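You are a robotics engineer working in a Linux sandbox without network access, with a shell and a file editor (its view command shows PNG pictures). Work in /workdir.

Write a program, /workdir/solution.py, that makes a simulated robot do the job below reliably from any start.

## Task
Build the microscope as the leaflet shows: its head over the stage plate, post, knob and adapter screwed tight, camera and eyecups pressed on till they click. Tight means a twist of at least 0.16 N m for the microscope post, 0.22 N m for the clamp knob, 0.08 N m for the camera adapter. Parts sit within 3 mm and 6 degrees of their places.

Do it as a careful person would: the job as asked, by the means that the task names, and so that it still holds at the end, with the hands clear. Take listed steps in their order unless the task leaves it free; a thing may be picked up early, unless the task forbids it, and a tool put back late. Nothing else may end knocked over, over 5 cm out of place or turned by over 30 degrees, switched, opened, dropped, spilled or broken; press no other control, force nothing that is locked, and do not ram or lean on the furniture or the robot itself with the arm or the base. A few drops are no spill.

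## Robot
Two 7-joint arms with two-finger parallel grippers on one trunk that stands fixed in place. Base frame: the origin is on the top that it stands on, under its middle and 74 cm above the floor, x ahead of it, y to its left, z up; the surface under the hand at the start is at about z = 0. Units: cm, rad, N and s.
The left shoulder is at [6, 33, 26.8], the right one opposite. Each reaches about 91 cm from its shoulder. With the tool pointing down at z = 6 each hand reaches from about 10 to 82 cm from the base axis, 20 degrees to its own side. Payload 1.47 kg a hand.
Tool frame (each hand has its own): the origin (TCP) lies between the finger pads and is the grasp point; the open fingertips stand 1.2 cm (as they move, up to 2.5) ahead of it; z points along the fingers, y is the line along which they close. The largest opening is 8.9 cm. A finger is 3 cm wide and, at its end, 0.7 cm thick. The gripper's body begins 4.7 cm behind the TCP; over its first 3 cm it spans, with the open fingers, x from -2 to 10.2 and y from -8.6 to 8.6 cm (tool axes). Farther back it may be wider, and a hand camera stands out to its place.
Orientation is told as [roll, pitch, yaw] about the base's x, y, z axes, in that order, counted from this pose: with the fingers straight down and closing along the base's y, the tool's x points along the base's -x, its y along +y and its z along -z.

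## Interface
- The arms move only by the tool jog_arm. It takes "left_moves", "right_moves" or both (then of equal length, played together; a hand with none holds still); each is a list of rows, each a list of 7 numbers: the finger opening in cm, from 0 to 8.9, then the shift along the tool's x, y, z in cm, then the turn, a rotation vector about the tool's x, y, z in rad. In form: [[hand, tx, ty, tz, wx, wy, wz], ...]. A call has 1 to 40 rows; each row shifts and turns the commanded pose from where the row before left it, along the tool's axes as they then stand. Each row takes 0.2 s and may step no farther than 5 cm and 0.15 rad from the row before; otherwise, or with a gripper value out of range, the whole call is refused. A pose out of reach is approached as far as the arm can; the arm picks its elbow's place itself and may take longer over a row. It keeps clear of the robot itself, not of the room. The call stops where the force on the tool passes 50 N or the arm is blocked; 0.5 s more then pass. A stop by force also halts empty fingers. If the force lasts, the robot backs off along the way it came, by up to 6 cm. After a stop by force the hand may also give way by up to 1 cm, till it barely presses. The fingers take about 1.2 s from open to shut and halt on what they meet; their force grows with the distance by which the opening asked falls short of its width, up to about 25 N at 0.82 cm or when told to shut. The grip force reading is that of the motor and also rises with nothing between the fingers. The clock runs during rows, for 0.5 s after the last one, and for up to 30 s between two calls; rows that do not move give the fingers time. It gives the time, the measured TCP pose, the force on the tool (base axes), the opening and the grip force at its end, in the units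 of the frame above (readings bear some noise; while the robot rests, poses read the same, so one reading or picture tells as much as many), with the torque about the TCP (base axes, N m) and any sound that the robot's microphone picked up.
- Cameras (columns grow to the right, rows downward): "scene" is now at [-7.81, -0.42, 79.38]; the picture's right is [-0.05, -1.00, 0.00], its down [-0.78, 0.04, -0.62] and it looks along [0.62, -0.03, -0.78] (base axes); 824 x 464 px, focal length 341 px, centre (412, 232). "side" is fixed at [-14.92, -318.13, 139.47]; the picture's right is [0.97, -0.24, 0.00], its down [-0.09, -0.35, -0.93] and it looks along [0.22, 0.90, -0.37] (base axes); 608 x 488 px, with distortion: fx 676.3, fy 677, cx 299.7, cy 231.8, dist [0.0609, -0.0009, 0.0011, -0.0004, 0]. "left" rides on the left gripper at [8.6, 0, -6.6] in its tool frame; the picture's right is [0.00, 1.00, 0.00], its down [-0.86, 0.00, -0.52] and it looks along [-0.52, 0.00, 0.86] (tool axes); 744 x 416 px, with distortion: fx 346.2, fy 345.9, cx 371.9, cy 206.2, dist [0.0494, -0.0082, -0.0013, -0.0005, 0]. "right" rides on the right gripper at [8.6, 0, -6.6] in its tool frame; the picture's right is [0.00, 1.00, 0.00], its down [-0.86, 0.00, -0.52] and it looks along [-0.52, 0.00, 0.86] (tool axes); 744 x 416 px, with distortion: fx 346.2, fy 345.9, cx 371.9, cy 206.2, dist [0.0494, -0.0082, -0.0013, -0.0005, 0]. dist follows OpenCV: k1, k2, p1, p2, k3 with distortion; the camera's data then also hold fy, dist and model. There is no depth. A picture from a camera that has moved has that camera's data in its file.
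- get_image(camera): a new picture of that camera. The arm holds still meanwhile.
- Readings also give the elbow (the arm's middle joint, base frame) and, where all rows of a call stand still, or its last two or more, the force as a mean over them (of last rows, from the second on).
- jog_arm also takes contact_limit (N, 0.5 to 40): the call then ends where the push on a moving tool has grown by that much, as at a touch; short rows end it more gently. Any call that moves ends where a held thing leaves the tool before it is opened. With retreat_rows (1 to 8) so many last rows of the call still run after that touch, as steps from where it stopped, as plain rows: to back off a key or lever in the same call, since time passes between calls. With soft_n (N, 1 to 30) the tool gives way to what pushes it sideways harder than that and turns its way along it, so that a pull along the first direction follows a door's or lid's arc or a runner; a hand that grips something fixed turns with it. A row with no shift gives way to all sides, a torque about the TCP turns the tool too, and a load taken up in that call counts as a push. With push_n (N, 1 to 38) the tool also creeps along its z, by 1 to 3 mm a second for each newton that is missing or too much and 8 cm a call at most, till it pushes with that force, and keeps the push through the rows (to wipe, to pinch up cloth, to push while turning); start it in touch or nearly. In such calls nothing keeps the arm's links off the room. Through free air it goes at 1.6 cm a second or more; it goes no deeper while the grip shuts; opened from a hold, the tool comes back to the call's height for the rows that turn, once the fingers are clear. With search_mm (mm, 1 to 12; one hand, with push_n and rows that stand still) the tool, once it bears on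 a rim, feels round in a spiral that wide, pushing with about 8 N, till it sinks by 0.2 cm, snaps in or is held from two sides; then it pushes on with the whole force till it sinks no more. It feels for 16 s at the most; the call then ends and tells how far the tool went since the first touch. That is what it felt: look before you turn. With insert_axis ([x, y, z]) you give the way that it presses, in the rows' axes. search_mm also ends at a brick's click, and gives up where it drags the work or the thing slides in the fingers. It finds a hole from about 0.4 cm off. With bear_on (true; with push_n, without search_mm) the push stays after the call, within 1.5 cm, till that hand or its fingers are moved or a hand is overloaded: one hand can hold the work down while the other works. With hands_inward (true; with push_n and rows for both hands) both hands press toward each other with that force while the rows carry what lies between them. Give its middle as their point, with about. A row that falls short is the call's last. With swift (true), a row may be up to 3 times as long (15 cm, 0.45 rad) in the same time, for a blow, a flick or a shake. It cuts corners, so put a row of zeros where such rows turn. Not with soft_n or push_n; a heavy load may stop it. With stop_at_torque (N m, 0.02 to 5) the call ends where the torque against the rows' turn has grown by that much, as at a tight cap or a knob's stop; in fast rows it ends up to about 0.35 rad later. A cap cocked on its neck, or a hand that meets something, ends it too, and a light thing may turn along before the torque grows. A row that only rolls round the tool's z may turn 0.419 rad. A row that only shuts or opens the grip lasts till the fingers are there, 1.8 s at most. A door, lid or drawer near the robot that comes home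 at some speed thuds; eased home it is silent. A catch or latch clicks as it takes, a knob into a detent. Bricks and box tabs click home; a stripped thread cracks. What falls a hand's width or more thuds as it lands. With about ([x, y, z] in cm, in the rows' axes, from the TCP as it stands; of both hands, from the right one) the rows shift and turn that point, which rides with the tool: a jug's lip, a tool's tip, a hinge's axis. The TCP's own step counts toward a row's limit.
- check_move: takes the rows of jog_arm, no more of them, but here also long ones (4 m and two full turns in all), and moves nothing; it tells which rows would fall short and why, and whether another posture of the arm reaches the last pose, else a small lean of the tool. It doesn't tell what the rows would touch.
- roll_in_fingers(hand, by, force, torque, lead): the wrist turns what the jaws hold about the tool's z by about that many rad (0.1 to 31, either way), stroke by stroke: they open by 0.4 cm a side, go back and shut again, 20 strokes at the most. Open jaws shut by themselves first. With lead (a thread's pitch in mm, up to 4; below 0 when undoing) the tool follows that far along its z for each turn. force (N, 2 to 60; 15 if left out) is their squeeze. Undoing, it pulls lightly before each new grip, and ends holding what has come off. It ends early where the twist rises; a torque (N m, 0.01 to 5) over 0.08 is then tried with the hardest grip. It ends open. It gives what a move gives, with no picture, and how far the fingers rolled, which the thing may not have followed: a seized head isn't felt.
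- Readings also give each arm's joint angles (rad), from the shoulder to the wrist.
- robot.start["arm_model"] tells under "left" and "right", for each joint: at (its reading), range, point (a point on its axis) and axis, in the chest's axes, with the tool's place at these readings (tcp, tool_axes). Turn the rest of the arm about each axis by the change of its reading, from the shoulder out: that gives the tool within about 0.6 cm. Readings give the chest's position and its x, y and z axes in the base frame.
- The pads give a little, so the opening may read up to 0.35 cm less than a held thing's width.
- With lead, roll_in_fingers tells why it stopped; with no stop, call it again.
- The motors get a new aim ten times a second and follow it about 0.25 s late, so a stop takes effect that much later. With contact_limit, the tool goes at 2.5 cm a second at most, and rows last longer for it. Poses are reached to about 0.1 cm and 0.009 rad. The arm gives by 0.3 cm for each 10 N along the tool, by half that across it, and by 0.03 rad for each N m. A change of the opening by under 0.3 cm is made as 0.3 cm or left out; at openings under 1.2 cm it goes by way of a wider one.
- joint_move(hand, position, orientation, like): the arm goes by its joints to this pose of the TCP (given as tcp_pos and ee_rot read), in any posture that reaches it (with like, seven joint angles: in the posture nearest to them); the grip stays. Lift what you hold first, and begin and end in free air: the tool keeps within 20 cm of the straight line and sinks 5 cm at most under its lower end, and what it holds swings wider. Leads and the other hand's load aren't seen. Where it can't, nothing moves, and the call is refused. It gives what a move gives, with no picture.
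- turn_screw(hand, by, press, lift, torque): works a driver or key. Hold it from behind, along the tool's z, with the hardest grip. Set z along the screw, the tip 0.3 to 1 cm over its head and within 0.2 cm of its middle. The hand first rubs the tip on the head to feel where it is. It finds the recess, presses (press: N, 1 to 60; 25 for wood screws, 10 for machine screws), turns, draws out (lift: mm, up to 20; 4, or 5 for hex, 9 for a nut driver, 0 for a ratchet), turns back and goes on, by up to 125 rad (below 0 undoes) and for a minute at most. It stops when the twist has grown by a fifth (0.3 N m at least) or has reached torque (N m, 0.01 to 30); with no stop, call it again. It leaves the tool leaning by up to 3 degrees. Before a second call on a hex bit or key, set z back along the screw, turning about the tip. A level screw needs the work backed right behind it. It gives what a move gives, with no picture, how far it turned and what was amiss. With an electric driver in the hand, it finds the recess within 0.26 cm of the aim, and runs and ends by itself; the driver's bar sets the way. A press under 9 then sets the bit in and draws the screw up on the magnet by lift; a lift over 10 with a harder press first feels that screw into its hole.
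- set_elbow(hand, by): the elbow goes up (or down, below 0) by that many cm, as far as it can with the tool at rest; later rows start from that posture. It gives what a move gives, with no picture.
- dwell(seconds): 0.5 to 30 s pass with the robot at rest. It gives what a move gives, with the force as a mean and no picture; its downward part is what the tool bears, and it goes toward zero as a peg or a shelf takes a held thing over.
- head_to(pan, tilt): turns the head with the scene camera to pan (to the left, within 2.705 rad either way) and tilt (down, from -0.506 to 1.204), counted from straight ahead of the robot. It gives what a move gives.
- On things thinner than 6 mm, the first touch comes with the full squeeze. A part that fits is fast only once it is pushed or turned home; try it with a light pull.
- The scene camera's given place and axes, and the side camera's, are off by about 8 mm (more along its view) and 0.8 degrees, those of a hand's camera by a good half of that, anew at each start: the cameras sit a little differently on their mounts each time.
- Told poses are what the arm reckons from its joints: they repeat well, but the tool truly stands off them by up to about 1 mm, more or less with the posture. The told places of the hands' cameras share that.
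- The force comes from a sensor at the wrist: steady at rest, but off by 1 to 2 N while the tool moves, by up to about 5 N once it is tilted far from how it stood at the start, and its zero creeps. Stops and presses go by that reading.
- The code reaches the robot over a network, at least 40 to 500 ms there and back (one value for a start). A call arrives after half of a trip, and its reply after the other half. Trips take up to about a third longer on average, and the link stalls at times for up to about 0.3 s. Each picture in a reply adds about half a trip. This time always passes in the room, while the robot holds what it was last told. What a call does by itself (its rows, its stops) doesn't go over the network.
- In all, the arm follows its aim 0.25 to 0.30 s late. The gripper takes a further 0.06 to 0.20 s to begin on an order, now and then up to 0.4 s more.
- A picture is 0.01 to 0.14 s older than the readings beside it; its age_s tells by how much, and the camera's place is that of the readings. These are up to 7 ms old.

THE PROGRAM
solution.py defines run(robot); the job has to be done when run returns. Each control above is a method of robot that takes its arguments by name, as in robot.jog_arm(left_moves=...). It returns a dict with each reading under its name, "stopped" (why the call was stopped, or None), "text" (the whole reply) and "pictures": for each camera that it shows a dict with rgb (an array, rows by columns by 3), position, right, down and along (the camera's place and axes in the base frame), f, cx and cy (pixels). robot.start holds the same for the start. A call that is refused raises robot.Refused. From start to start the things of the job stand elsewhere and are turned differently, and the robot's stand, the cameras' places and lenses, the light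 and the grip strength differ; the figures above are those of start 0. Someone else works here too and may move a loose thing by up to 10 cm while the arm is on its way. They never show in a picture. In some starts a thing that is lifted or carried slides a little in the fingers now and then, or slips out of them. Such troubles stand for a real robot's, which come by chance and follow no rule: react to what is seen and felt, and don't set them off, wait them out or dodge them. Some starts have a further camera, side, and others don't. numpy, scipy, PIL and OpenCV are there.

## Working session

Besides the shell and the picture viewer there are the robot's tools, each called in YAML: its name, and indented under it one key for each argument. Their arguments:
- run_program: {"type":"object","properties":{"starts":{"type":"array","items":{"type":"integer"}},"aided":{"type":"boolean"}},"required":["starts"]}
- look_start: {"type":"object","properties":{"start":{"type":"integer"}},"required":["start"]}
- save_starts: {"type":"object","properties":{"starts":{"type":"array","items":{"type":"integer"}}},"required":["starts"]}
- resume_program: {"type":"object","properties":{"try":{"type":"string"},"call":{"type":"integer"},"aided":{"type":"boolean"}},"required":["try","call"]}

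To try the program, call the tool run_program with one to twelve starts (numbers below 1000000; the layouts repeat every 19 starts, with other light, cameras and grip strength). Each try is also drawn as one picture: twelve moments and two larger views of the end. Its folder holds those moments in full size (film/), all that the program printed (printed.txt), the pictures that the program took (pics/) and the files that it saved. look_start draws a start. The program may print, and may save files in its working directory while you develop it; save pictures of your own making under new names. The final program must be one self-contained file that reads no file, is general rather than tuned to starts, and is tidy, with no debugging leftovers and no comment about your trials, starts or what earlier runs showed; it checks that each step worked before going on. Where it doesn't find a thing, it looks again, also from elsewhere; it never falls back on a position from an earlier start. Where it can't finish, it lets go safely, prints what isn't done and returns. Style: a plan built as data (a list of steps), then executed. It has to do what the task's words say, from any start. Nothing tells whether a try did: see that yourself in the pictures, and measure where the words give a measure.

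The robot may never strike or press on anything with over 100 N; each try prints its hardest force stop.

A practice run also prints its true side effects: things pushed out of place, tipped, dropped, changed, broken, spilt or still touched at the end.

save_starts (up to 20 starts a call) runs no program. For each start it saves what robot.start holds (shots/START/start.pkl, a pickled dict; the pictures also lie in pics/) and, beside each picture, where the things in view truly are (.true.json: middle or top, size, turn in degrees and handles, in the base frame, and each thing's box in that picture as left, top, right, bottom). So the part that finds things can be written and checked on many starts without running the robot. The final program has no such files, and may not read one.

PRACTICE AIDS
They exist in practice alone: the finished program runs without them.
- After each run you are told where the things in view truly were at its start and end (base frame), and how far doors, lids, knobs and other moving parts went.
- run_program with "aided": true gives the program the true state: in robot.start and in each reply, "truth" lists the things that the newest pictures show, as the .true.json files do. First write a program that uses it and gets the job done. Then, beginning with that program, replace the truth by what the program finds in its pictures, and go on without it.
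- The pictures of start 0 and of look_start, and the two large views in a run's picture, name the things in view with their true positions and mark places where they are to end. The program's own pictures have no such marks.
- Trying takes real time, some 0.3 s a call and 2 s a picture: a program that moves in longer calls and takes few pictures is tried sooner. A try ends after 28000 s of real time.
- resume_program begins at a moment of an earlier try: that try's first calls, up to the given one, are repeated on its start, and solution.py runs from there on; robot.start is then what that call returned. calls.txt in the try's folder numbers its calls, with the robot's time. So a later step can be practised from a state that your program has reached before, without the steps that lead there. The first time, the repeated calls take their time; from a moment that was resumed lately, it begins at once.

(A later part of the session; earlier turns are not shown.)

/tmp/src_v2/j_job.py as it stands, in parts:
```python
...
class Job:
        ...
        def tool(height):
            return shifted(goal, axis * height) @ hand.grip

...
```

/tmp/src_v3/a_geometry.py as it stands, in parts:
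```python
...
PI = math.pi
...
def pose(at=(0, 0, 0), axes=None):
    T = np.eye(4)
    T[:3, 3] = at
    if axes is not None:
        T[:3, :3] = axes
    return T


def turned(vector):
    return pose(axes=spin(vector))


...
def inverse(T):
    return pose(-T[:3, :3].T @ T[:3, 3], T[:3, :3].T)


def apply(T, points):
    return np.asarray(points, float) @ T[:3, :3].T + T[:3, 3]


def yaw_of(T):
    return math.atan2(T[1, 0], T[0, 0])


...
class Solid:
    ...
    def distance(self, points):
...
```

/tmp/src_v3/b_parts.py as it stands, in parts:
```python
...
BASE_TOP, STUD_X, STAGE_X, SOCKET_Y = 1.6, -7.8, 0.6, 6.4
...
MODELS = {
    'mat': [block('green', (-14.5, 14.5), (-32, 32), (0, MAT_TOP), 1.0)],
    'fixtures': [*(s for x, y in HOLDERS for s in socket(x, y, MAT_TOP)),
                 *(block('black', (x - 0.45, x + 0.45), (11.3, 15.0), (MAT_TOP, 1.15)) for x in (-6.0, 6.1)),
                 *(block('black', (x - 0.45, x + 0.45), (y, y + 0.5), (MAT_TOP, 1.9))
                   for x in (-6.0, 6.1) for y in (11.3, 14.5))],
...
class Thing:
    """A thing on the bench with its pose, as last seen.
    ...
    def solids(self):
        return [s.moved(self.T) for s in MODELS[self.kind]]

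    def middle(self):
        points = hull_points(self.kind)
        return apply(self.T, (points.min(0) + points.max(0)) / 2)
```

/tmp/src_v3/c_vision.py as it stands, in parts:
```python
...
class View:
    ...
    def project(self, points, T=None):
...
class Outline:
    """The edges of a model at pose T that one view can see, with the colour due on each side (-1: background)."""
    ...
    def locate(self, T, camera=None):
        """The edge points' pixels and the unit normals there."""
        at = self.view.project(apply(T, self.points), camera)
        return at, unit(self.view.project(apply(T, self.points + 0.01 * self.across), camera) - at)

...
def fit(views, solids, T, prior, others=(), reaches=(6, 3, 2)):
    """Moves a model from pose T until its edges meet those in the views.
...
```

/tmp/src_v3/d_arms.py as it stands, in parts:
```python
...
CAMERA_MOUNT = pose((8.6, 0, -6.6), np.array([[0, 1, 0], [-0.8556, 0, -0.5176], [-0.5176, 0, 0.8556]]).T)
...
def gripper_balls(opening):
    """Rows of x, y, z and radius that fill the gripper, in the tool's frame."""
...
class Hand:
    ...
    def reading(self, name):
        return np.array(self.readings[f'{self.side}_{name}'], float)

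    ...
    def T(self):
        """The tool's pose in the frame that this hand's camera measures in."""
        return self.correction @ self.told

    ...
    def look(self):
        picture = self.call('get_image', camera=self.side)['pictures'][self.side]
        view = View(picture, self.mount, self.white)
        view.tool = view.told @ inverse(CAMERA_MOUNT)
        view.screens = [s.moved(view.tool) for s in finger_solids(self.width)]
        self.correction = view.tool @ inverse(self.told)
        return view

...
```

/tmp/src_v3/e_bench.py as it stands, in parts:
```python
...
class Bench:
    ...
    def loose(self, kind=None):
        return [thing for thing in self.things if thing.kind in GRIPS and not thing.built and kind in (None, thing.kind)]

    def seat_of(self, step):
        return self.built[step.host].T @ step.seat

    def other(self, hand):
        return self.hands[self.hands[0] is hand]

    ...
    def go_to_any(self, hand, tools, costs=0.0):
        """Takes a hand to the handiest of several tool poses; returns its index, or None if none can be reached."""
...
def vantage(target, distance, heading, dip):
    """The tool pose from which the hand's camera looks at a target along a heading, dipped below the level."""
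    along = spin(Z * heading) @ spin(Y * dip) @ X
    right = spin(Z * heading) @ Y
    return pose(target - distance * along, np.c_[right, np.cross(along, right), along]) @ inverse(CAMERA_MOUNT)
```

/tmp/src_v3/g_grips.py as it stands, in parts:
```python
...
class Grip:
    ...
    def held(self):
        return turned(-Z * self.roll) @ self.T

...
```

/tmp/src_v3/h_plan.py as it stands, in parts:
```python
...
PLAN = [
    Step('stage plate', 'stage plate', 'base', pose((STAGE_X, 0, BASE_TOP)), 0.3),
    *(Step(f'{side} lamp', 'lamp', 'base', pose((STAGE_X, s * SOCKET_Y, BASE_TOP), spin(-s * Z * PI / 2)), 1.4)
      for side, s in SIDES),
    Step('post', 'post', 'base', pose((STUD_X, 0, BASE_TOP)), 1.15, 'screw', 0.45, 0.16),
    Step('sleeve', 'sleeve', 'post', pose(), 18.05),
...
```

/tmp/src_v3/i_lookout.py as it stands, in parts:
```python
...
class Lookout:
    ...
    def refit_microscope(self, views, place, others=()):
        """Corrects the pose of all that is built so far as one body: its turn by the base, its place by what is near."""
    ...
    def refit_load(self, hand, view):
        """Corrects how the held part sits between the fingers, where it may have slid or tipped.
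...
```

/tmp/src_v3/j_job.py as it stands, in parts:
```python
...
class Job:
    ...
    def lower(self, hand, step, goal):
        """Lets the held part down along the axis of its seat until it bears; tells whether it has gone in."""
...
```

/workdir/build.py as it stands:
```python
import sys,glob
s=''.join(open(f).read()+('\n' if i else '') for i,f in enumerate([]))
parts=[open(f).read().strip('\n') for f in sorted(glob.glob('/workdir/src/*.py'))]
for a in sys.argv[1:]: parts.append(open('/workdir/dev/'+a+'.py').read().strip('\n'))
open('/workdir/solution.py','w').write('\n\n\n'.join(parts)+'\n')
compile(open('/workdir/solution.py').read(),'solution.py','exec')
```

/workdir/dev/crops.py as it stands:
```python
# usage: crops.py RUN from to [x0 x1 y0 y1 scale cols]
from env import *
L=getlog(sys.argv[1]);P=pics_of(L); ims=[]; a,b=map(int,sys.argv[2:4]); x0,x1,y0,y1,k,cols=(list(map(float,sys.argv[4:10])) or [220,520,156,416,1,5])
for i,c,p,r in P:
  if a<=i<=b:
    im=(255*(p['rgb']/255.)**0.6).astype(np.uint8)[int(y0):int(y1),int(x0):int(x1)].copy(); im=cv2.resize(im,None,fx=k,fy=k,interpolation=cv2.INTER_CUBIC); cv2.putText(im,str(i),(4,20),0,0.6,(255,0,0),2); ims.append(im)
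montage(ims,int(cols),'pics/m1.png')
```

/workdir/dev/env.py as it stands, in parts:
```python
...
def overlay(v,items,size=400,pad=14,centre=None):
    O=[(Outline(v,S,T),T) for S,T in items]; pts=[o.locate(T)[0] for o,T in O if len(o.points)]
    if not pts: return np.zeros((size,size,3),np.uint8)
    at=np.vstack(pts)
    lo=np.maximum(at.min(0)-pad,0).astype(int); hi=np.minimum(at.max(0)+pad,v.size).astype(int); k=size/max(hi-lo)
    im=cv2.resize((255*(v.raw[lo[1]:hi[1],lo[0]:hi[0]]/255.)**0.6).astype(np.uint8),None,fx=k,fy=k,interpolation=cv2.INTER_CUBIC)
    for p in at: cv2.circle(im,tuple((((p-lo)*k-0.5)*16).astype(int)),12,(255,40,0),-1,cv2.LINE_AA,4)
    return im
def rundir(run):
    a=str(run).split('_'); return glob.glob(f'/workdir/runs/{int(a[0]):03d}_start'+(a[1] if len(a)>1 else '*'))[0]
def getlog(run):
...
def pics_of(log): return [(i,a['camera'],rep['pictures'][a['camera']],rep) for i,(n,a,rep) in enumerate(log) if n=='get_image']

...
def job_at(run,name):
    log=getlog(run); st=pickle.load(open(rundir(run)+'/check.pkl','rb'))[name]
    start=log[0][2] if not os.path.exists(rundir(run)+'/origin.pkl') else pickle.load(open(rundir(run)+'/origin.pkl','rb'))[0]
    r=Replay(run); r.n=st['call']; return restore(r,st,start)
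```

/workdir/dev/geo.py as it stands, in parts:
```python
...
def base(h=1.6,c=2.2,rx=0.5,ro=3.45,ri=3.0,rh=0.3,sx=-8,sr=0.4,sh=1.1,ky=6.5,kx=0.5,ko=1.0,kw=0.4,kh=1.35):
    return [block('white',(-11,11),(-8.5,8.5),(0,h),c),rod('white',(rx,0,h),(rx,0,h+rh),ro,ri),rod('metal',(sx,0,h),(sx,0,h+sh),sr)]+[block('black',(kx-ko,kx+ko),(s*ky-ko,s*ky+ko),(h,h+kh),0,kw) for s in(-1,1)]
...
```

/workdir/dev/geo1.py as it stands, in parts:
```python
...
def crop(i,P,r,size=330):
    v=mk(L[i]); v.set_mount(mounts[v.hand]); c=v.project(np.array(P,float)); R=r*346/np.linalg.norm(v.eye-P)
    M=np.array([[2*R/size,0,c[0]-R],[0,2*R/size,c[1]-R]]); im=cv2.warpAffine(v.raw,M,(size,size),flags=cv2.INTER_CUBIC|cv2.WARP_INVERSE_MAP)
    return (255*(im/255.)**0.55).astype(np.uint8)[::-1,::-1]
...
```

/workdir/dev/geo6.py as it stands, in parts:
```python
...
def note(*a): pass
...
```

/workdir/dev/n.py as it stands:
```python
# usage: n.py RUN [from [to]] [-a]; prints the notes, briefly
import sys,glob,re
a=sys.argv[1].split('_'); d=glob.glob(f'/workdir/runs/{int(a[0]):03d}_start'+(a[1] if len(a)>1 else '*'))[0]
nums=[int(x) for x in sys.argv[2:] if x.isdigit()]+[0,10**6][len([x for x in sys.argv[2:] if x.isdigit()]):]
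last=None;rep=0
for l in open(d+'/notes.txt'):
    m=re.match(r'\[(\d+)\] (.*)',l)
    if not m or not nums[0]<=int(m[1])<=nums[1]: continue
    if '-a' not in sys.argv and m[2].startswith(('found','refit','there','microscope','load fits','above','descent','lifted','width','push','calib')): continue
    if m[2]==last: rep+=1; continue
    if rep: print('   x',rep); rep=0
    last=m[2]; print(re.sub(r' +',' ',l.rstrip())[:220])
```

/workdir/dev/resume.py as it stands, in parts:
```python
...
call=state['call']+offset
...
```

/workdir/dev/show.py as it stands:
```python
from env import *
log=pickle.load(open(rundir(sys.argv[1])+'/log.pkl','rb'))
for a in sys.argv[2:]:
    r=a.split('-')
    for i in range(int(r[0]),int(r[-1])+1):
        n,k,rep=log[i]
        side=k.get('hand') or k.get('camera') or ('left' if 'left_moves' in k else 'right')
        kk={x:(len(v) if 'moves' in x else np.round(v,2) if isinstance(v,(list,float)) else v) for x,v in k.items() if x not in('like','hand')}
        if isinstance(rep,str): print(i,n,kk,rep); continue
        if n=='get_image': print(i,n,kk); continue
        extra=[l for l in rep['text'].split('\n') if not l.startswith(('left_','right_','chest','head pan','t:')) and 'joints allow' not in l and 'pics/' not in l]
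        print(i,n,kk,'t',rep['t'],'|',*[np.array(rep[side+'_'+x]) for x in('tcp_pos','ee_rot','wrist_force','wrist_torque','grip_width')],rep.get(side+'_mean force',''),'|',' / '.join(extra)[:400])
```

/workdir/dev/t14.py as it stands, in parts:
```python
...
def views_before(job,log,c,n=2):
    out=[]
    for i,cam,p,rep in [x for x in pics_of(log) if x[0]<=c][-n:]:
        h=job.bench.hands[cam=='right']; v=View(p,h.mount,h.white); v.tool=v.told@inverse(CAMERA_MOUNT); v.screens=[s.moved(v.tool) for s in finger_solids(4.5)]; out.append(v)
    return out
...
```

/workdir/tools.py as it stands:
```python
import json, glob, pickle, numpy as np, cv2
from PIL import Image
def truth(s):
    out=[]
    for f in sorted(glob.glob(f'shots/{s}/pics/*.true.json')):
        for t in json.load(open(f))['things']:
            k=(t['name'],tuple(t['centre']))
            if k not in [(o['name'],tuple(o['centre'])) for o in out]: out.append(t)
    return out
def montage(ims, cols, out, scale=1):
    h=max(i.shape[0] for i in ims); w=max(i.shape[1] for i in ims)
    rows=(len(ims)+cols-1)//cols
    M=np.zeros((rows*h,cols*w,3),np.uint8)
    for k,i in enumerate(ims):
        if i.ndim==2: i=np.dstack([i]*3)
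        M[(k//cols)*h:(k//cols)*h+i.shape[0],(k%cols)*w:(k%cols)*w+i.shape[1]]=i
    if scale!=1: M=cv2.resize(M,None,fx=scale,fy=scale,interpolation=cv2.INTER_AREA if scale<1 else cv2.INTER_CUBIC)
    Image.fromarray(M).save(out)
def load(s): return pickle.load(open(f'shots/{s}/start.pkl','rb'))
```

View /workdir/pics/m1.png

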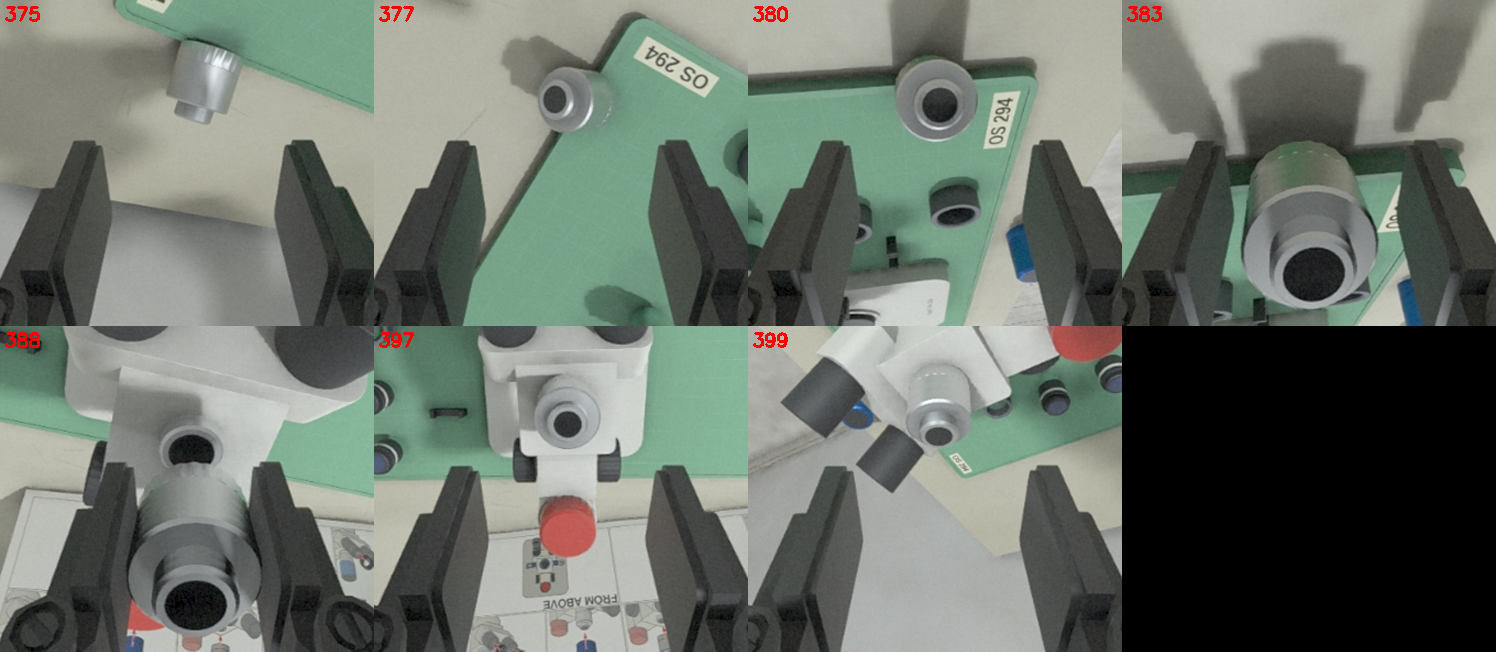

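```bash
cd /workdir; ls runs/021_start41 runs/021_start41/film | head -40; python3 - <<'E'
from PIL import Image
im=Image.open('/workdir/runs/021_start41/film.png'); print(im.size)
a=im.crop((220,700,440,860)).resize((1100,800),Image.LANCZOS)
b=Image.open('/workdir/start0/pics/000_scene.png'); print(b.size)
b=b.crop((330,110,560,270)).resize((1100,800),Image.LANCZOS)
o=Image.new('RGB',(2200,800)); o.paste(a,(0,0)); o.paste(b,(1100,0)); o.resize((1760,640)).save('/workdir/pics/m1.png')
E
cat shots/0/pics/000_scene.true.json | head -c 1500
```

```text
runs/021_start41:
calls.txt
check.pkl
film
film.png
log.pkl
notes.txt
pics
printed.txt
solution.py

runs/021_start41/film:
00_0s.png
01_41s.png
02_81s.png
03_125s.png
04_159s.png
05_228s.png
06_284s.png
07_405s.png
08_571s.png
09_890s.png
10_1111s.png
11_1297s.png
(1280, 1000)
(824, 464)
{"time_s": 0.0, "things": [{"name": "stage plate", "centre": [67.4, 12.9, 0.9], "size": [5.8, 5.8, 0.8], "yaw": -157.0, "tilt": 10, "foot_top_z": [-0.2, 1.9], "box": [350, 196, 368, 208]}, {"name": "spot lamp", "centre": [68.2, -27.0, 0.9], "size": [3.8, 1.8, 7.6], "yaw": -13.0, "tilt": 90, "foot_top_z": [-0.3, 2.0]}, {"name": "spot lamp", "centre": [60.7, -39.5, 1.2], "size": [3.8, 1.8, 7.6], "yaw": 28.0, "tilt": 97, "foot_top_z": [-0.1, 2.6], "box": [521, 204, 539, 220]}, {"name": "spacer sleeve", "centre": [59.1, -22.6, 6.2], "size": [3.4, 3.2, 11.0], "yaw": -30.0, "tilt": 0, "foot_top_z": [0.7, 11.7], "box": [469, 189, 483, 222]}, {"name": "focus arm", "centre": [45.9, -23.5, 3.7], "size": [7.4, 13.6, 6.0], "yaw": 90.0, "tilt": 0, "foot_top_z": [0.7, 6.7], "box": [471, 230, 504, 274]}, {"name": "microscope head", "centre": [44.5, -36.9, 6.6], "size": [9.6, 11.2, 11.8], "yaw": -65.0, "tilt": 0, "foot_top_z": [0.7, 12.5], "box": [517, 218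, 573, 257]}, {"name": "eyepiece", "centre": [40.3, 10.8, 3.2], "size": [3.1, 3.1, 5.0], "yaw": -22.0, "tilt": 0, "foot_top_z": [0.7, 5.7], "box": [354, 261, 367, 279]}, {"name": "eyepiece", "centre": [46.2, 10.5, 3.2], "size": [3.1, 3.1, 5.0], "yaw": 128.0, "tilt": 0, "foot_top_z": [0.7, 5.7], "box": [356, 243, 369, 261]}, {"name": "microscope post", "centre": [51.3, 5.1, 2.4], "size": [2.5, 2.5, 18.1], "yaw": 90.0, "tilt": 90, "foot_top_z": [1.0, 3.9], "box": [378, 212, 387, 266]}, {"name": "clamp knob", "centre": [68.4, 24.2, 1.0], "size
```

View /workdir/pics/m1.png

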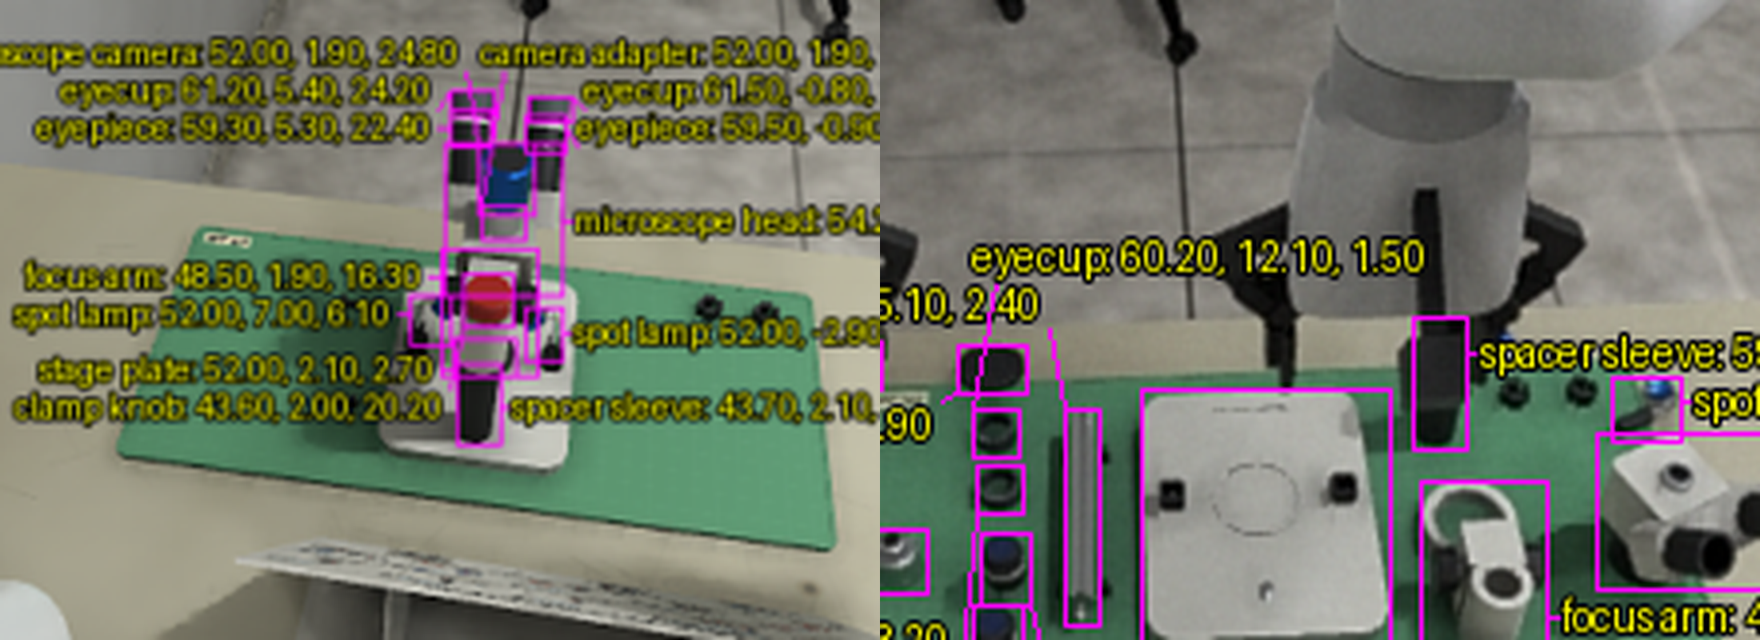

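```bash
cd /workdir; cat > dev/x3.py <<'E'
def go(job,name):
    b=job.bench; step=[s for s in PLAN if s.name=='clamp knob'][0]
    hand=[h for h in job.hands if h.load][0]; other=b.other(hand); thing=hand.load
    view=hand.look(); job.lookout.refit_load(hand,view)
    seat=b.seat_of(step); held=view.tool@inverse(hand.grip)
    job.lookout.refit_microscope([view],held[:3,3],Thing('knob',held).solids())
    seat=b.seat_of(step); goal=seat@turned(Z*yaw_of(inverse(seat)@held))
    job.lower(hand,step,goal)
    arm=b.built['focus arm']; base=b.built['base']
    ring=apply(arm.T,(6,0,1))
    tools=[vantage(ring,d,hd,dip) for d in (26,30,34) for hd in np.arange(12)*PI/6 for dip in (0.6,0.8,1.0)]
    eyes=np.array([(t@CAMERA_MOUNT)[:3,3] for t in tools])
    i=b.go_to_any(other,tools,-0.3*(eyes[:,0]-ring[0])+0.2*np.linalg.norm(eyes-ring,axis=1)); note('watch',eyes[i])
    def measure(tag):
        v=other.look(); 
        A=base.T@pose((STUD_X,0,BASE_TOP+11.1))
        Ta,sa=fit([v],MODELS['focus arm'],A,np.array([.05,.05,.05,.005,.005,.05]),b.solids([arm]),(8,4,2))
        e=inverse(A)@Ta; note(tag,'arm',yaw_of(e)*57.3,sa,apply(e,(8.42,0,0))-(8.42,0,0),hand.reading('wrist_torque'))
    measure('start'); hand.load=None; total=0
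    for by in [31,31,1,1,0.5,0.5,0.3,0.3,0.3,0.3,0.3,0.3,0.3,1,1]:
        if by==31 and total>10: by=35-total
        r=hand.call('roll_in_fingers',hand=hand.side,by=by,force=25,torque=0.308,lead=1.5); total+=r['fingers rolled']
        measure('%.2f %s'%(total,(r['stopped'] or '')[:30]))
        if r['stopped']: break
    for by in (-0.5,-0.5,-1):
        r=hand.call('roll_in_fingers',hand=hand.side,by=by,force=25,torque=0.6,lead=-1.5); total+=r['fingers rolled']
        note(r['text'][:200]); measure('%.2f %s'%(total,(r['stopped'] or '')[:30]))
    r=hand.call('roll_in_fingers',hand=hand.side,by=5,force=25,torque=0.308,lead=1.5); total+=r['fingers rolled']
    measure('%.2f %s'%(total,(r['stopped'] or '')[:30]))
E
python3 dev/resume.py 21_41 'clamp knob hover' x3
```

```text
021_start41 call 296 refused before 0 t 662.4
```

resume_program:
  try: "021_start41"
  call: 296

```text
start 41: the program ran to its end; ended at 947 s after 35 calls; force stops 0; side effects: none; picture: runs/022_start41/film.png
truly, at the start (base frame, cm): stage plate middle [29.9, 30.9, 0.4], turned 142.0 degrees; spot lamp middle [54.2, -29.8, 1.6], turned 82.0 degrees; spot lamp middle [70.1, -20.8, 0.8], turned 1.0 degrees; spacer sleeve middle [61.2, -14.5, 6.2], turned 48.0 degrees; focus arm middle [45.9, -13.5, 3.7], turned 90.0 degrees; microscope head middle [41.7, -26.6, 6.6], turned 4.0 degrees; eyepiece middle [41.5, 21.5, 3.2], turned 90.0 degrees; eyepiece middle [48.0, 21.5, 3.2], turned 90.0 degrees; microscope post middle [51.3, 15.1, 2.4], turned 90.0 degrees; clamp knob middle [70.4, 19.9, 1.0], turned 26.0 degrees; eyecup middle [53.3, 21.5, 1.5], turned 86.0 degrees; eyecup middle [61.5, 21.5, 1.5], turned 90.0 degrees; camera adapter middle [47.0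, 38.3, 1.9], turned -86.0 degrees; microscope camera middle [70.3, -2.3, 1.9], turned -92.0 degrees; microscope leaflet middle [21.1, -6.8, 13.3], turned 88.0 degrees; microscope base middle [51.5, 2.0, 2.2], turned 90.0 degrees
truly, at the end (base frame, cm): stage plate middle [52.1, 2.1, 2.7], turned -139.0 degrees; spot lamp middle [52.1, -3.0, 6.1], turned 90.0 degrees; spot lamp middle [52.2, 6.9, 6.1], turned -90.0 degrees; spacer sleeve middle [43.8, 2.0, 7.8], turned 77.0 degrees; focus arm middle [48.6, 1.8, 16.3], turned 87.0 degrees; microscope head middle [41.8, -26.6, 6.6], turned 4.0 degrees; eyepiece middle [41.5, 21.5, 3.2], turned 90.0 degrees; eyepiece middle [48.0, 21.5, 3.2], turned 90.0 degrees; microscope post middle [43.7, 2.0, 11.4], turned -101.0 degrees; clamp knob middle [43.7, 2.0, 20.2], turned -46.0 degrees; eyecup middle [53.3, 21.5, 1.5], turned 86.0 degrees; eyecup middle [61.5, 21.5, 1.5], turned 90.0 degrees; camera adapter middle [47.0, 38.3, 1.9], turned -86.0 degrees; microscope camera middle [70.3, -2.3, 1.9], turned -92.0 degrees; microscope base middle [51.5, 2.0, 2.2], turned 90.0 degrees; work tray middle [51.5, 2.0, 1.1], turned 90.0 degrees
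cpu 2
```

```bash
cd /workdir; python3 dev/n.py 22 | cut -c1-200; python3 dev/crops.py 22 5 12 0 744 0 416 0.8 2
```

```text
[1] load knob [0.01 0. 0.02] [-0. -0.02 -0. ] sight 0.08 0.55
[4] press [ 0.03 -0. 0.75] [-2.4 0.9 4.3] 3.57
[6] watch [68.21 -8.82 29.07]
[7] start arm -0.47 0.46 [ 0.12 -0.04 -0.19] [ 0.09 -0.17 0.03]
[9] 19.02 arm -0.81 0.45 [ 0.12 -0.11 -0.21] [-0.07 -0.24 0. ]
[11] 34.73 arm -1.33 0.45 [ 0.11 -0.18 -0.19] [-0.03 -0.24 0.01]
[13] 35.73 arm -1.71 0.48 [ 0.11 -0.23 -0.19] [-0.07 -0.25 0.01]
[15] 36.72 arm -1.96 0.46 [ 0.1 -0.26 -0.17] [-0.1 -0.25 0. ]
[17] 37.23 arm -1.98 0.47 [ 0.1 -0.27 -0.16] [-0.09 -0.28 0. ]
[19] 37.73 arm -2.04 0.48 [ 0.09 -0.28 -0.15] [-0.09 -0.27 -0.01]
[21] 38.03 arm -2.09 0.47 [ 0.09 -0.28 -0.15] [-0.05 -0.29 0. ]
[23] 38.33 arm -2.10 0.48 [ 0.09 -0.28 -0.14] [-0.05 -0.28 0. ]
[25] 38.62 arm -2.09 0.44 [ 0.08 -0.29 -0.15] [-0.08 -0.28 0. ]
[27] 38.64 the twist at the wrist rose to arm -2.14 0.46 [ 0.08 -0.3 -0.15] [-0.1 -0.25 0. ]
[28] t: 914.9 / left_tcp_pos: [43.74, 2.1, 22.29] / left_ee_rot: [-0.014, 0.0, 1.241] / left_wrist_force: [-1.7, 0.3, -0.1] / left_mean force: [-1.78, 0.25, -0.06] / left_wrist_torque: [-0.04, -0.24, 
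[29] 38.14 arm -2.10 0.46 [ 0.08 -0.29 -0.14] [-0.04 -0.24 -0.01]
[30] t: 921.5 / left_tcp_pos: [43.75, 2.12, 22.32] / left_ee_rot: [-0.012, 0.009, 1.744] / left_wrist_force: [-1.5, 0.6, -0.2] / left_mean force: [-2.09, 0.6, -0.05] / left_wrist_torque: [-0.09, -0.22
[31] 37.63 arm -2.10 0.48 [ 0.09 -0.29 -0.15] [-0.09 -0.22 0. ]
[32] t: 929.1 / left_tcp_pos: [43.64, 2.06, 22.36] / left_ee_rot: [0.005, 0.014, 2.748] / left_wrist_force: [-1.5, 0.6, 0.0] / left_mean force: [-1.54, 0.34, -0.52] / left_wrist_torque: [-0.08, -0.22,
[33] 36.63 arm -1.95 0.45 [ 0.1 -0.26 -0.17] [-0.08 -0.22 0. ]
[35] 38.47 the twist at the wrist rose to arm -1.97 0.48 [ 0.09 -0.27 -0.15] [-0.11 -0.21 0. ]
```

```bash
cd /workdir; cat dev/v6.py; cat > dev/v8.py <<'E'
# usage: v8.py STEP run...; hover views with the held part (red) and the host (cyan) as the program believed them before the look
from env import *
ims=[]
for arg in sys.argv[1:]:
    run,name=arg.split(':'); ck=pickle.load(open(rundir(run)+'/check.pkl','rb')); log=getlog(run)
    job=job_at(run,name+' hover'); b=job.bench; h=[h for h in b.hands if h.load][0]; step=[s for s in PLAN if s.name==name][0]
    v=h.look(); held=v.tool@inverse(h.grip); host=b.built[step.host]
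    at=v.project(Thing(h.load.kind,held).middle()); k=3; r=85
    lo=np.clip(at-r,0,v.size-2*r).astype(int)
    im=cv2.resize((255*(v.raw[lo[1]:lo[1]+2*r,lo[0]:lo[0]+2*r]/255.)**0.5).astype(np.uint8),None,fx=k,fy=k,interpolation=cv2.INTER_CUBIC)
    for S,T,c,oth in ((MODELS[h.load.kind],held,(255,0,0),()),(MODELS[host.kind],host.T,(0,255,255),Thing(h.load.kind,held).solids())):
        o=Outline(v,S,T,oth)
        for p in o.locate(T)[0]: cv2.circle(im,tuple((((p-lo)*k-0.5)*16).astype(int)),12,c,-1,cv2.LINE_AA,4)
    cv2.putText(im,arg+' w%.2f'%h.width,(4,20),0,0.6,(255,255,0),2); ims.append(im)
montage(ims,3,'pics/m1.png')
E
python3 dev/v8.py {21_39,21_40,21_41}:"left eyecup" {21_39,21_40,21_41}:"right eyecup"
```

```text
# usage: v6.py RUN checkpoint... : in-hand overlays at hover
from env import *
ims=[]
for name in sys.argv[2:]:
    job=job_at(sys.argv[1],name+' hover'); hand=[h for h in job.hands if h.load][0]; thing=hand.load
    view=hand.look(); S=MODELS[thing.kind]
    ims.append(overlay(view,[(S,view.tool@inverse(hand.grip))],480,40))
    job.lookout.refit_load(hand,view)
    ims.append(overlay(view,[(S,view.tool@inverse(hand.grip))],480,40))
    ims.append((255*(view.raw[:,130:610]/255.)**0.6).astype(np.uint8))
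montage(ims,3,'pics/m1.png')
```

View /workdir/pics/m1.png

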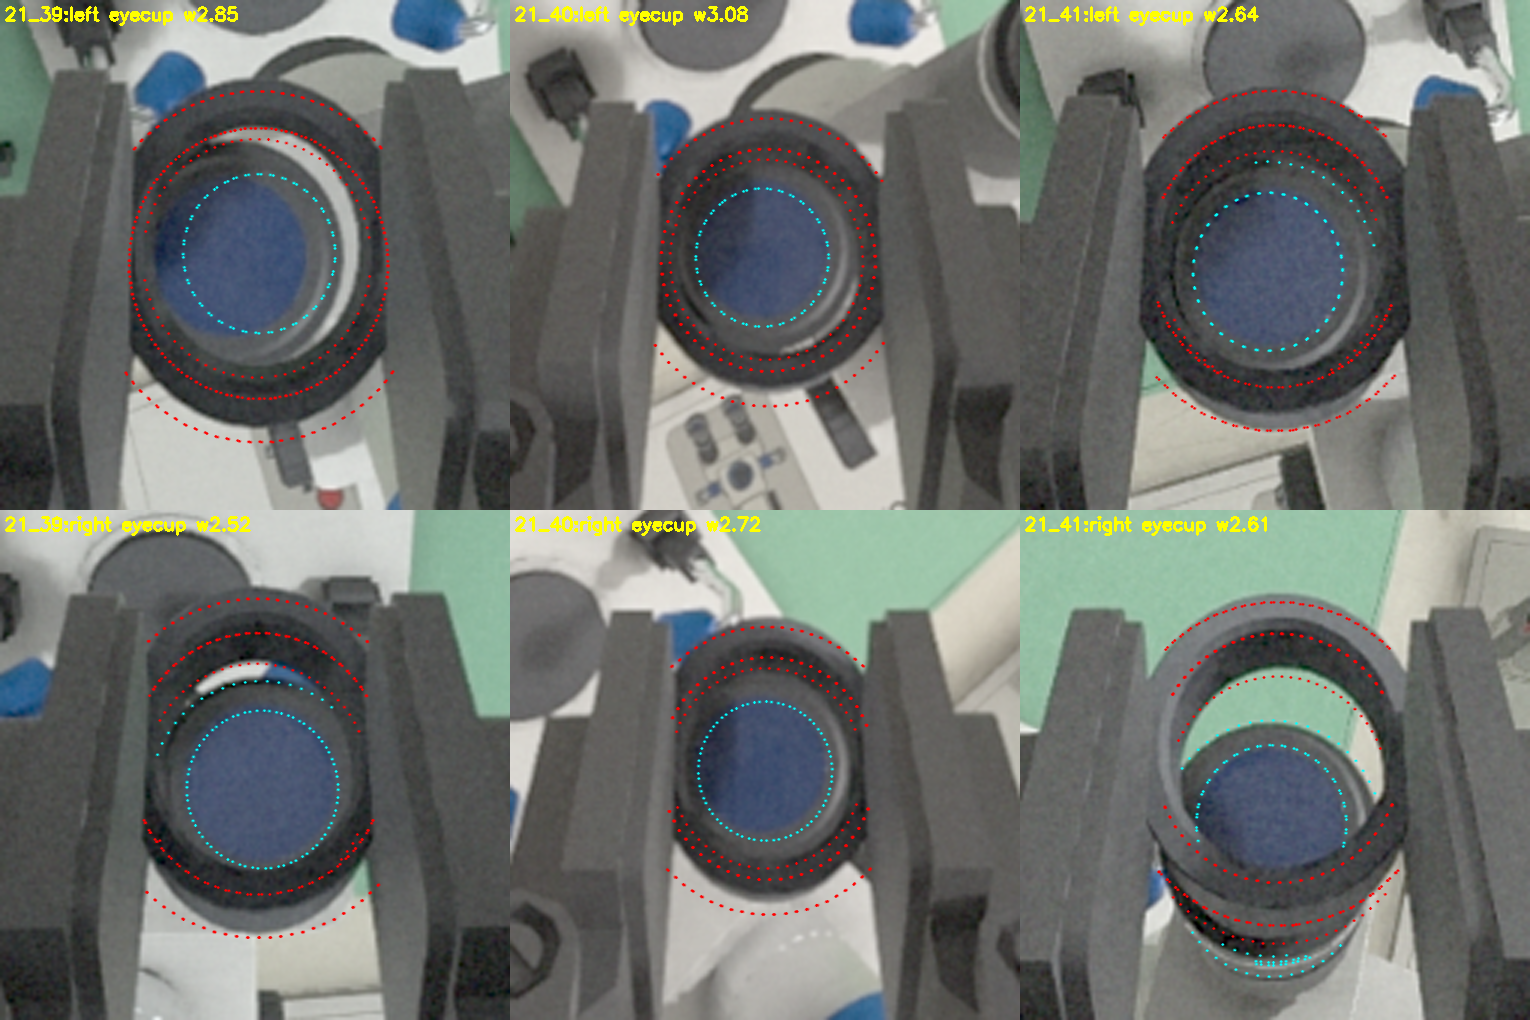

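```bash
cd /workdir; cat > dev/t15.py <<'E'
from env import *
for arg in sys.argv[1:]:
    run,name=arg.split(':'); job=job_at(run,name+' hover'); b=job.bench; h=[h for h in b.hands if h.load][0]; step=[s for s in PLAN if s.name==name][0]
    seat=b.seat_of(step); held=h.T@inverse(h.grip); goal=seat@turned(Z*yaw_of(inverse(seat)@held)); tool=goal@h.grip
    balls=gripper_balls(h.load_width); P=apply(tool,balls[:,:3]); out=[]
    for n,t in b.built.items():
        d=np.min([s.distance(P)-balls[:,3] for s in t.solids()],0)
        if d.min()<0.8: out.append((n,round(d.min(),2),balls[d.argmin()].round(1)))
    print(arg,h.side,'lean %.2f'%math.acos(-h.grip[2,2]),'tool z',tool[:3,2],'y',tool[:3,1],'grip',h.grip[:3,3],out)
E
python3 dev/t15.py {21_39,21_40,21_41}:"left eyecup" {21_39,21_40,21_41}:"right eyecup"; python3 dev/n.py 21_39 526 556 -a | cut -c1-170; python3 dev/show.py 21_39 545-549 | cut -c1-400; python3 dev/crops.py 21_39 527 572 230 520 150 416 1.3 4
```

```text
21_39:left eyecup left lean 0.80 tool z [-0.   -0.18 -0.98] y [-0.19 -0.97  0.18] grip [0.89 0.   2.85] [('left eyepiece', np.float64(0.39), array([-1.2,  2. ,  2.1,  0.3]))]
21_40:left eyecup left lean 0.80 tool z [-0.04 -0.36 -0.93] y [-0.31 -0.88  0.35] grip [0.91 0.   2.93] [('left eyepiece', np.float64(0.45), array([-1.2, -2. ,  2.1,  0.3]))]
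21_41:left eyecup left lean 0.95 tool z [ 0.14 -0.21 -0.97] y [-0.18 -0.97  0.18] grip [1.38 0.   2.78] [('left eyepiece', np.float64(0.44), array([-1.2,  2. ,  2.1,  0.3]))]
21_39:right eyecup left lean 0.95 tool z [ 0.16  0.01 -0.99] y [ 0.01 -1.   -0.  ] grip [1.37 0.   2.8 ] [('right eyepiece', np.float64(0.46), array([-1.2, -2. ,  2.1,  0.3]))]
21_40:right eyecup left lean 0.80 tool z [-0.1  -0.52 -0.85] y [-0.46 -0.73  0.5 ] grip [0.93 0.   2.92] [('right eyepiece', np.float64(0.44), array([-1.2,  2. ,  2.1,  0.3]))]
21_41:right eyecup left lean 1.10 tool z [-0.15 -0.86 -0.48] y [-0.68 -0.27  0.68] grip [1.73 0.   2.7 ] [('right eyepiece', np.float64(0.51), array([-1.2,  2. ,  2.1,  0.3])), ('left eyecup', np.float64(0.77), array([-0.7, -2.8, -2. ,  0.9]))]
[526] microscope [-0.18 0.06 0.02] -0.18 0.71
[526] microscope [0.07 0.17 0.08] 0.40 0.36
[526] seated left eyecup [-0.1 0.01 0.02] [-1.42 0.58 -0. ] 0.52
[526] == right eyecup t 1256.00
[526] leg eyecup inf left 0 [60.69 9.3 23.8 ] True
[531] refit eyecup [-0.15 0.09 0.43] up [0. 0.02 1. ] 0.42
[531] seek eyecup [[ 0. -0.01 1. ] / [62.24 32.39 0.81]] 0.42
[531] leg eyecup 2.28 left 7 [60.69 9.3 23.8 ] True
[535] there eyecup [-0.03 0.06 0. ] 0.42
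[535] refit eyecup [-0. 0.03 -0.01] up [-0.01 -0.01 1. ] 0.40
[537] descent [ 0.01 0.13 -0.01] [-0.4 -0.6 1.2]
[538] there eyecup [0.02 0.01 0.01] 0.29
[539] width 1.70 3.44 [-1.7 -0.4 2.4] 28.0
[540] lifted None 1.70 [-1. -0.4 1. ]
[543] == right eyecup hover t 1285.30
[544] load fits 0.12 [0.15 0.25 0.22 0.17 0.12 0.1 0.13]
[544] load eyecup [0.07 0. 0.09] [-0. -0.03 -0. ] sight -0.04 0.12
[544] microscope [-0.38 -0.22 0.06] -0.26 0.35
[544] microscope [0.54 0.02 0.15] 0.12 0.15
[545] above [0.01 0.06 1.07] [ 0.4 -0.1 1.1] 3.33
[547] press [0.05 0.01 1.03] [ 2.5 -0.3 2.7] 3.33
[548] search [ 0.06 -0.38 0.78] [ 3.9 -2.5 5.3] 3.33
[550] load fits 0.20 [0.2 0.12 0.11 0.11 0.1 0.08 0.18]
[550] load eyecup [ 0.12 -0. 0.08] [ 0. -0.05 -0. ] sight -0.26 0.20
[550] microscope [-0.02 0.02 0.01] 0.05 0.42
[550] microscope [ 0.14 -0.07 -0.06] -0.05 0.15
[551] above [ 0.03 -0.02 1.06] [-0.2 -0.3 0.6] 3.33
[553] press [ 0. -0. 0.69] [ 2.8 -0.3 2.6] 3.33
[554] search [-0.34 -0.12 0.64] [ 3.2 -0.8 7.5] 3.33
[555] TROUBLE the right eyecup does not go in None ['', '']
545 jog_arm {'left_moves': 3, 'contact_limit': 4} t 1287.2 | [62.05  8.96 27.42] [-0.    0.17 -3.14] [ 0.4 -0.1  1.1] [0.01 0.05 0.01] 3.33  | 
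546 jog_arm {'left_moves': 6, 'contact_limit': 4, 'soft_n': np.float64(1.5)} t 1288.3 | [61.97  9.03 27.44] [ 0.    0.17 -3.14] [ 0.7 -0.7  1.7] [ 0.06 -0.01  0.03] 3.33  | stopped in row 3 (left hand): the force on the tool changed by as much as was asked; the commanded pose now lies on the row's line, as far along as the tool got
547 jog_arm {'left_moves': 3, 'push_n': 3, 'insert_axis': array([-0.82, -0.  ,  0.57])} t 1289.6 | [61.95  9.03 27.43] [ 0.    0.18 -3.13] [ 2.5 -0.3  2.7] [ 0.06 -0.08  0.02] 3.33 [1.5, -0.52, 2.09] | 
548 jog_arm {'left_moves': 3, 'push_n': 8, 'insert_axis': array([-0.82, -0.  ,  0.57]), 'search_mm': 4} t 1306.6 | [61.75  9.46 27.27] [0.02 0.18 3.13] [ 3.9 -2.5  5.3] [-0.05 -0.17  0.04] 3.33 [6.06, -1.68, 5.64] | the left tool went since the first touch: [-0.12, 0.44, -0.18]
549 jog_arm {'left_moves': 3, 'contact_limit': 12} t 1307.8 | [62.66  9.66 27.79] [0.02 0.17 3.13] [ 0.1 -0.4  0.8] [0.06 0.01 0.02] 3.33  | 
```

View /workdir/pics/m1.png

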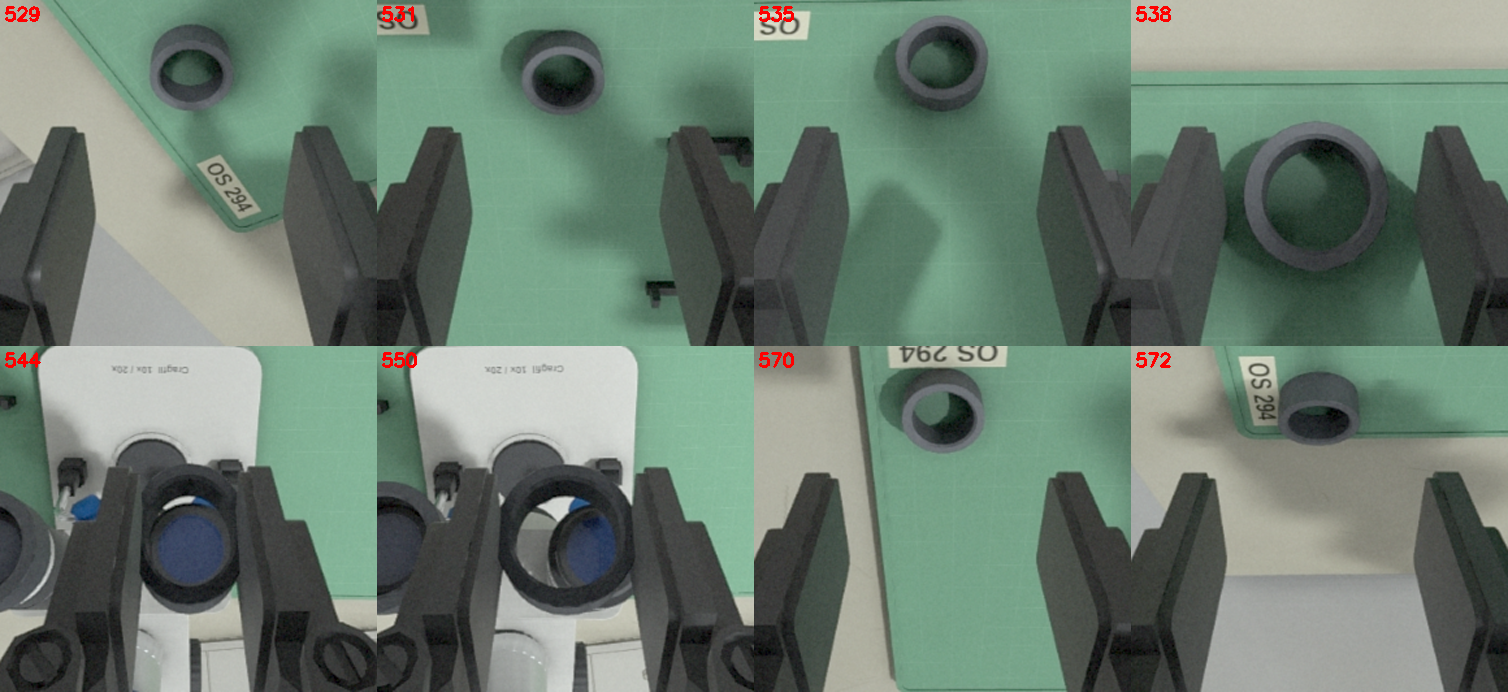

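```bash
cd /workdir; python3 - <<'E'
from tools import *
for t in truth(1): print(t['name'],t['size'],t['centre'][2],t['foot_top_z'],t['tilt'])
E
cat > dev/t16.py <<'E'
from env import *
from t14 import views_before
ims=[]
for run,name,c in (('21_39','right eyecup',535),('21_39','right eyecup',538),('21_40','left eyecup',446),('21_41','right eyecup',487)):
    job=job_at(run,name); b=job.bench; log=getlog(run); P=[p[0] for p in pics_of(log)]; c=max(p for p in P if p<=c)
    views=views_before(job,log,c,3); 
    cup=min(b.loose('eyecup'),key=lambda t:np.linalg.norm(views[-1].project(t.middle())-views[-1].centre))
    T=cup.T.copy(); T[:3,:3]=np.eye(3); T[2,3]=0.7
    T,s=fit(views,MODELS['eyecup'],T,np.array([.3,.3,.1,.01,.01,1e-4]),(),(10,6,3,2)); print(c,T[:3,3],s)
    ims+=[overlay(v,[(MODELS['eyecup'],T)],400,12) for v in views[-2:]]
montage(ims,4,'pics/m1.png')
E
python3 dev/t16.py
```

```text
stage plate [5.8, 5.8, 0.8] 1.1 [0.7, 1.5] 0
spot lamp [3.8, 1.8, 7.6] 0.8 [-0.3, 1.9] 88
spot lamp [3.8, 1.8, 7.6] 1.5 [0.4, 2.6] 88
spacer sleeve [3.4, 3.2, 11.0] 6.2 [0.7, 11.7] 0
focus arm [7.4, 13.6, 6.0] 3.7 [0.7, 6.7] 0
microscope head [9.6, 11.2, 11.8] 6.6 [0.7, 12.5] 0
eyepiece [3.1, 3.1, 5.0] 3.2 [0.7, 5.7] 0
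eyepiece [3.1, 3.1, 5.0] 3.2 [0.7, 5.7] 0
microscope post [2.5, 2.5, 18.1] 2.4 [1.0, 3.9] 90
clamp knob [3.6, 3.6, 1.9] 1.0 [0.0, 1.9] 0
eyecup [3.5, 3.3, 1.5] 1.5 [0.7, 2.2] 0
eyecup [3.5, 3.3, 1.5] 1.5 [0.7, 2.2] 0
camera adapter [3.4, 3.4, 3.8] 2.3 [-0.2, 4.8] 16
microscope camera [4.0, 4.0, 3.8] 1.9 [0.0, 3.8] 0
microscope base [17.0, 22.0, 3.0] 2.2 [0.7, 3.7] 0
work tray [64.0, 29.0, 2.1] 1.1 [0.0, 2.1] 0
535 [62.24 32.41  0.79] 0.4038924823084889
538 [62.24 32.43  0.81] 0.3480176536244055
444 [62.53 20.9   0.81] 0.4241938178018325
485 [53.29 21.44  0.8 ] 0.5348339800253686
```

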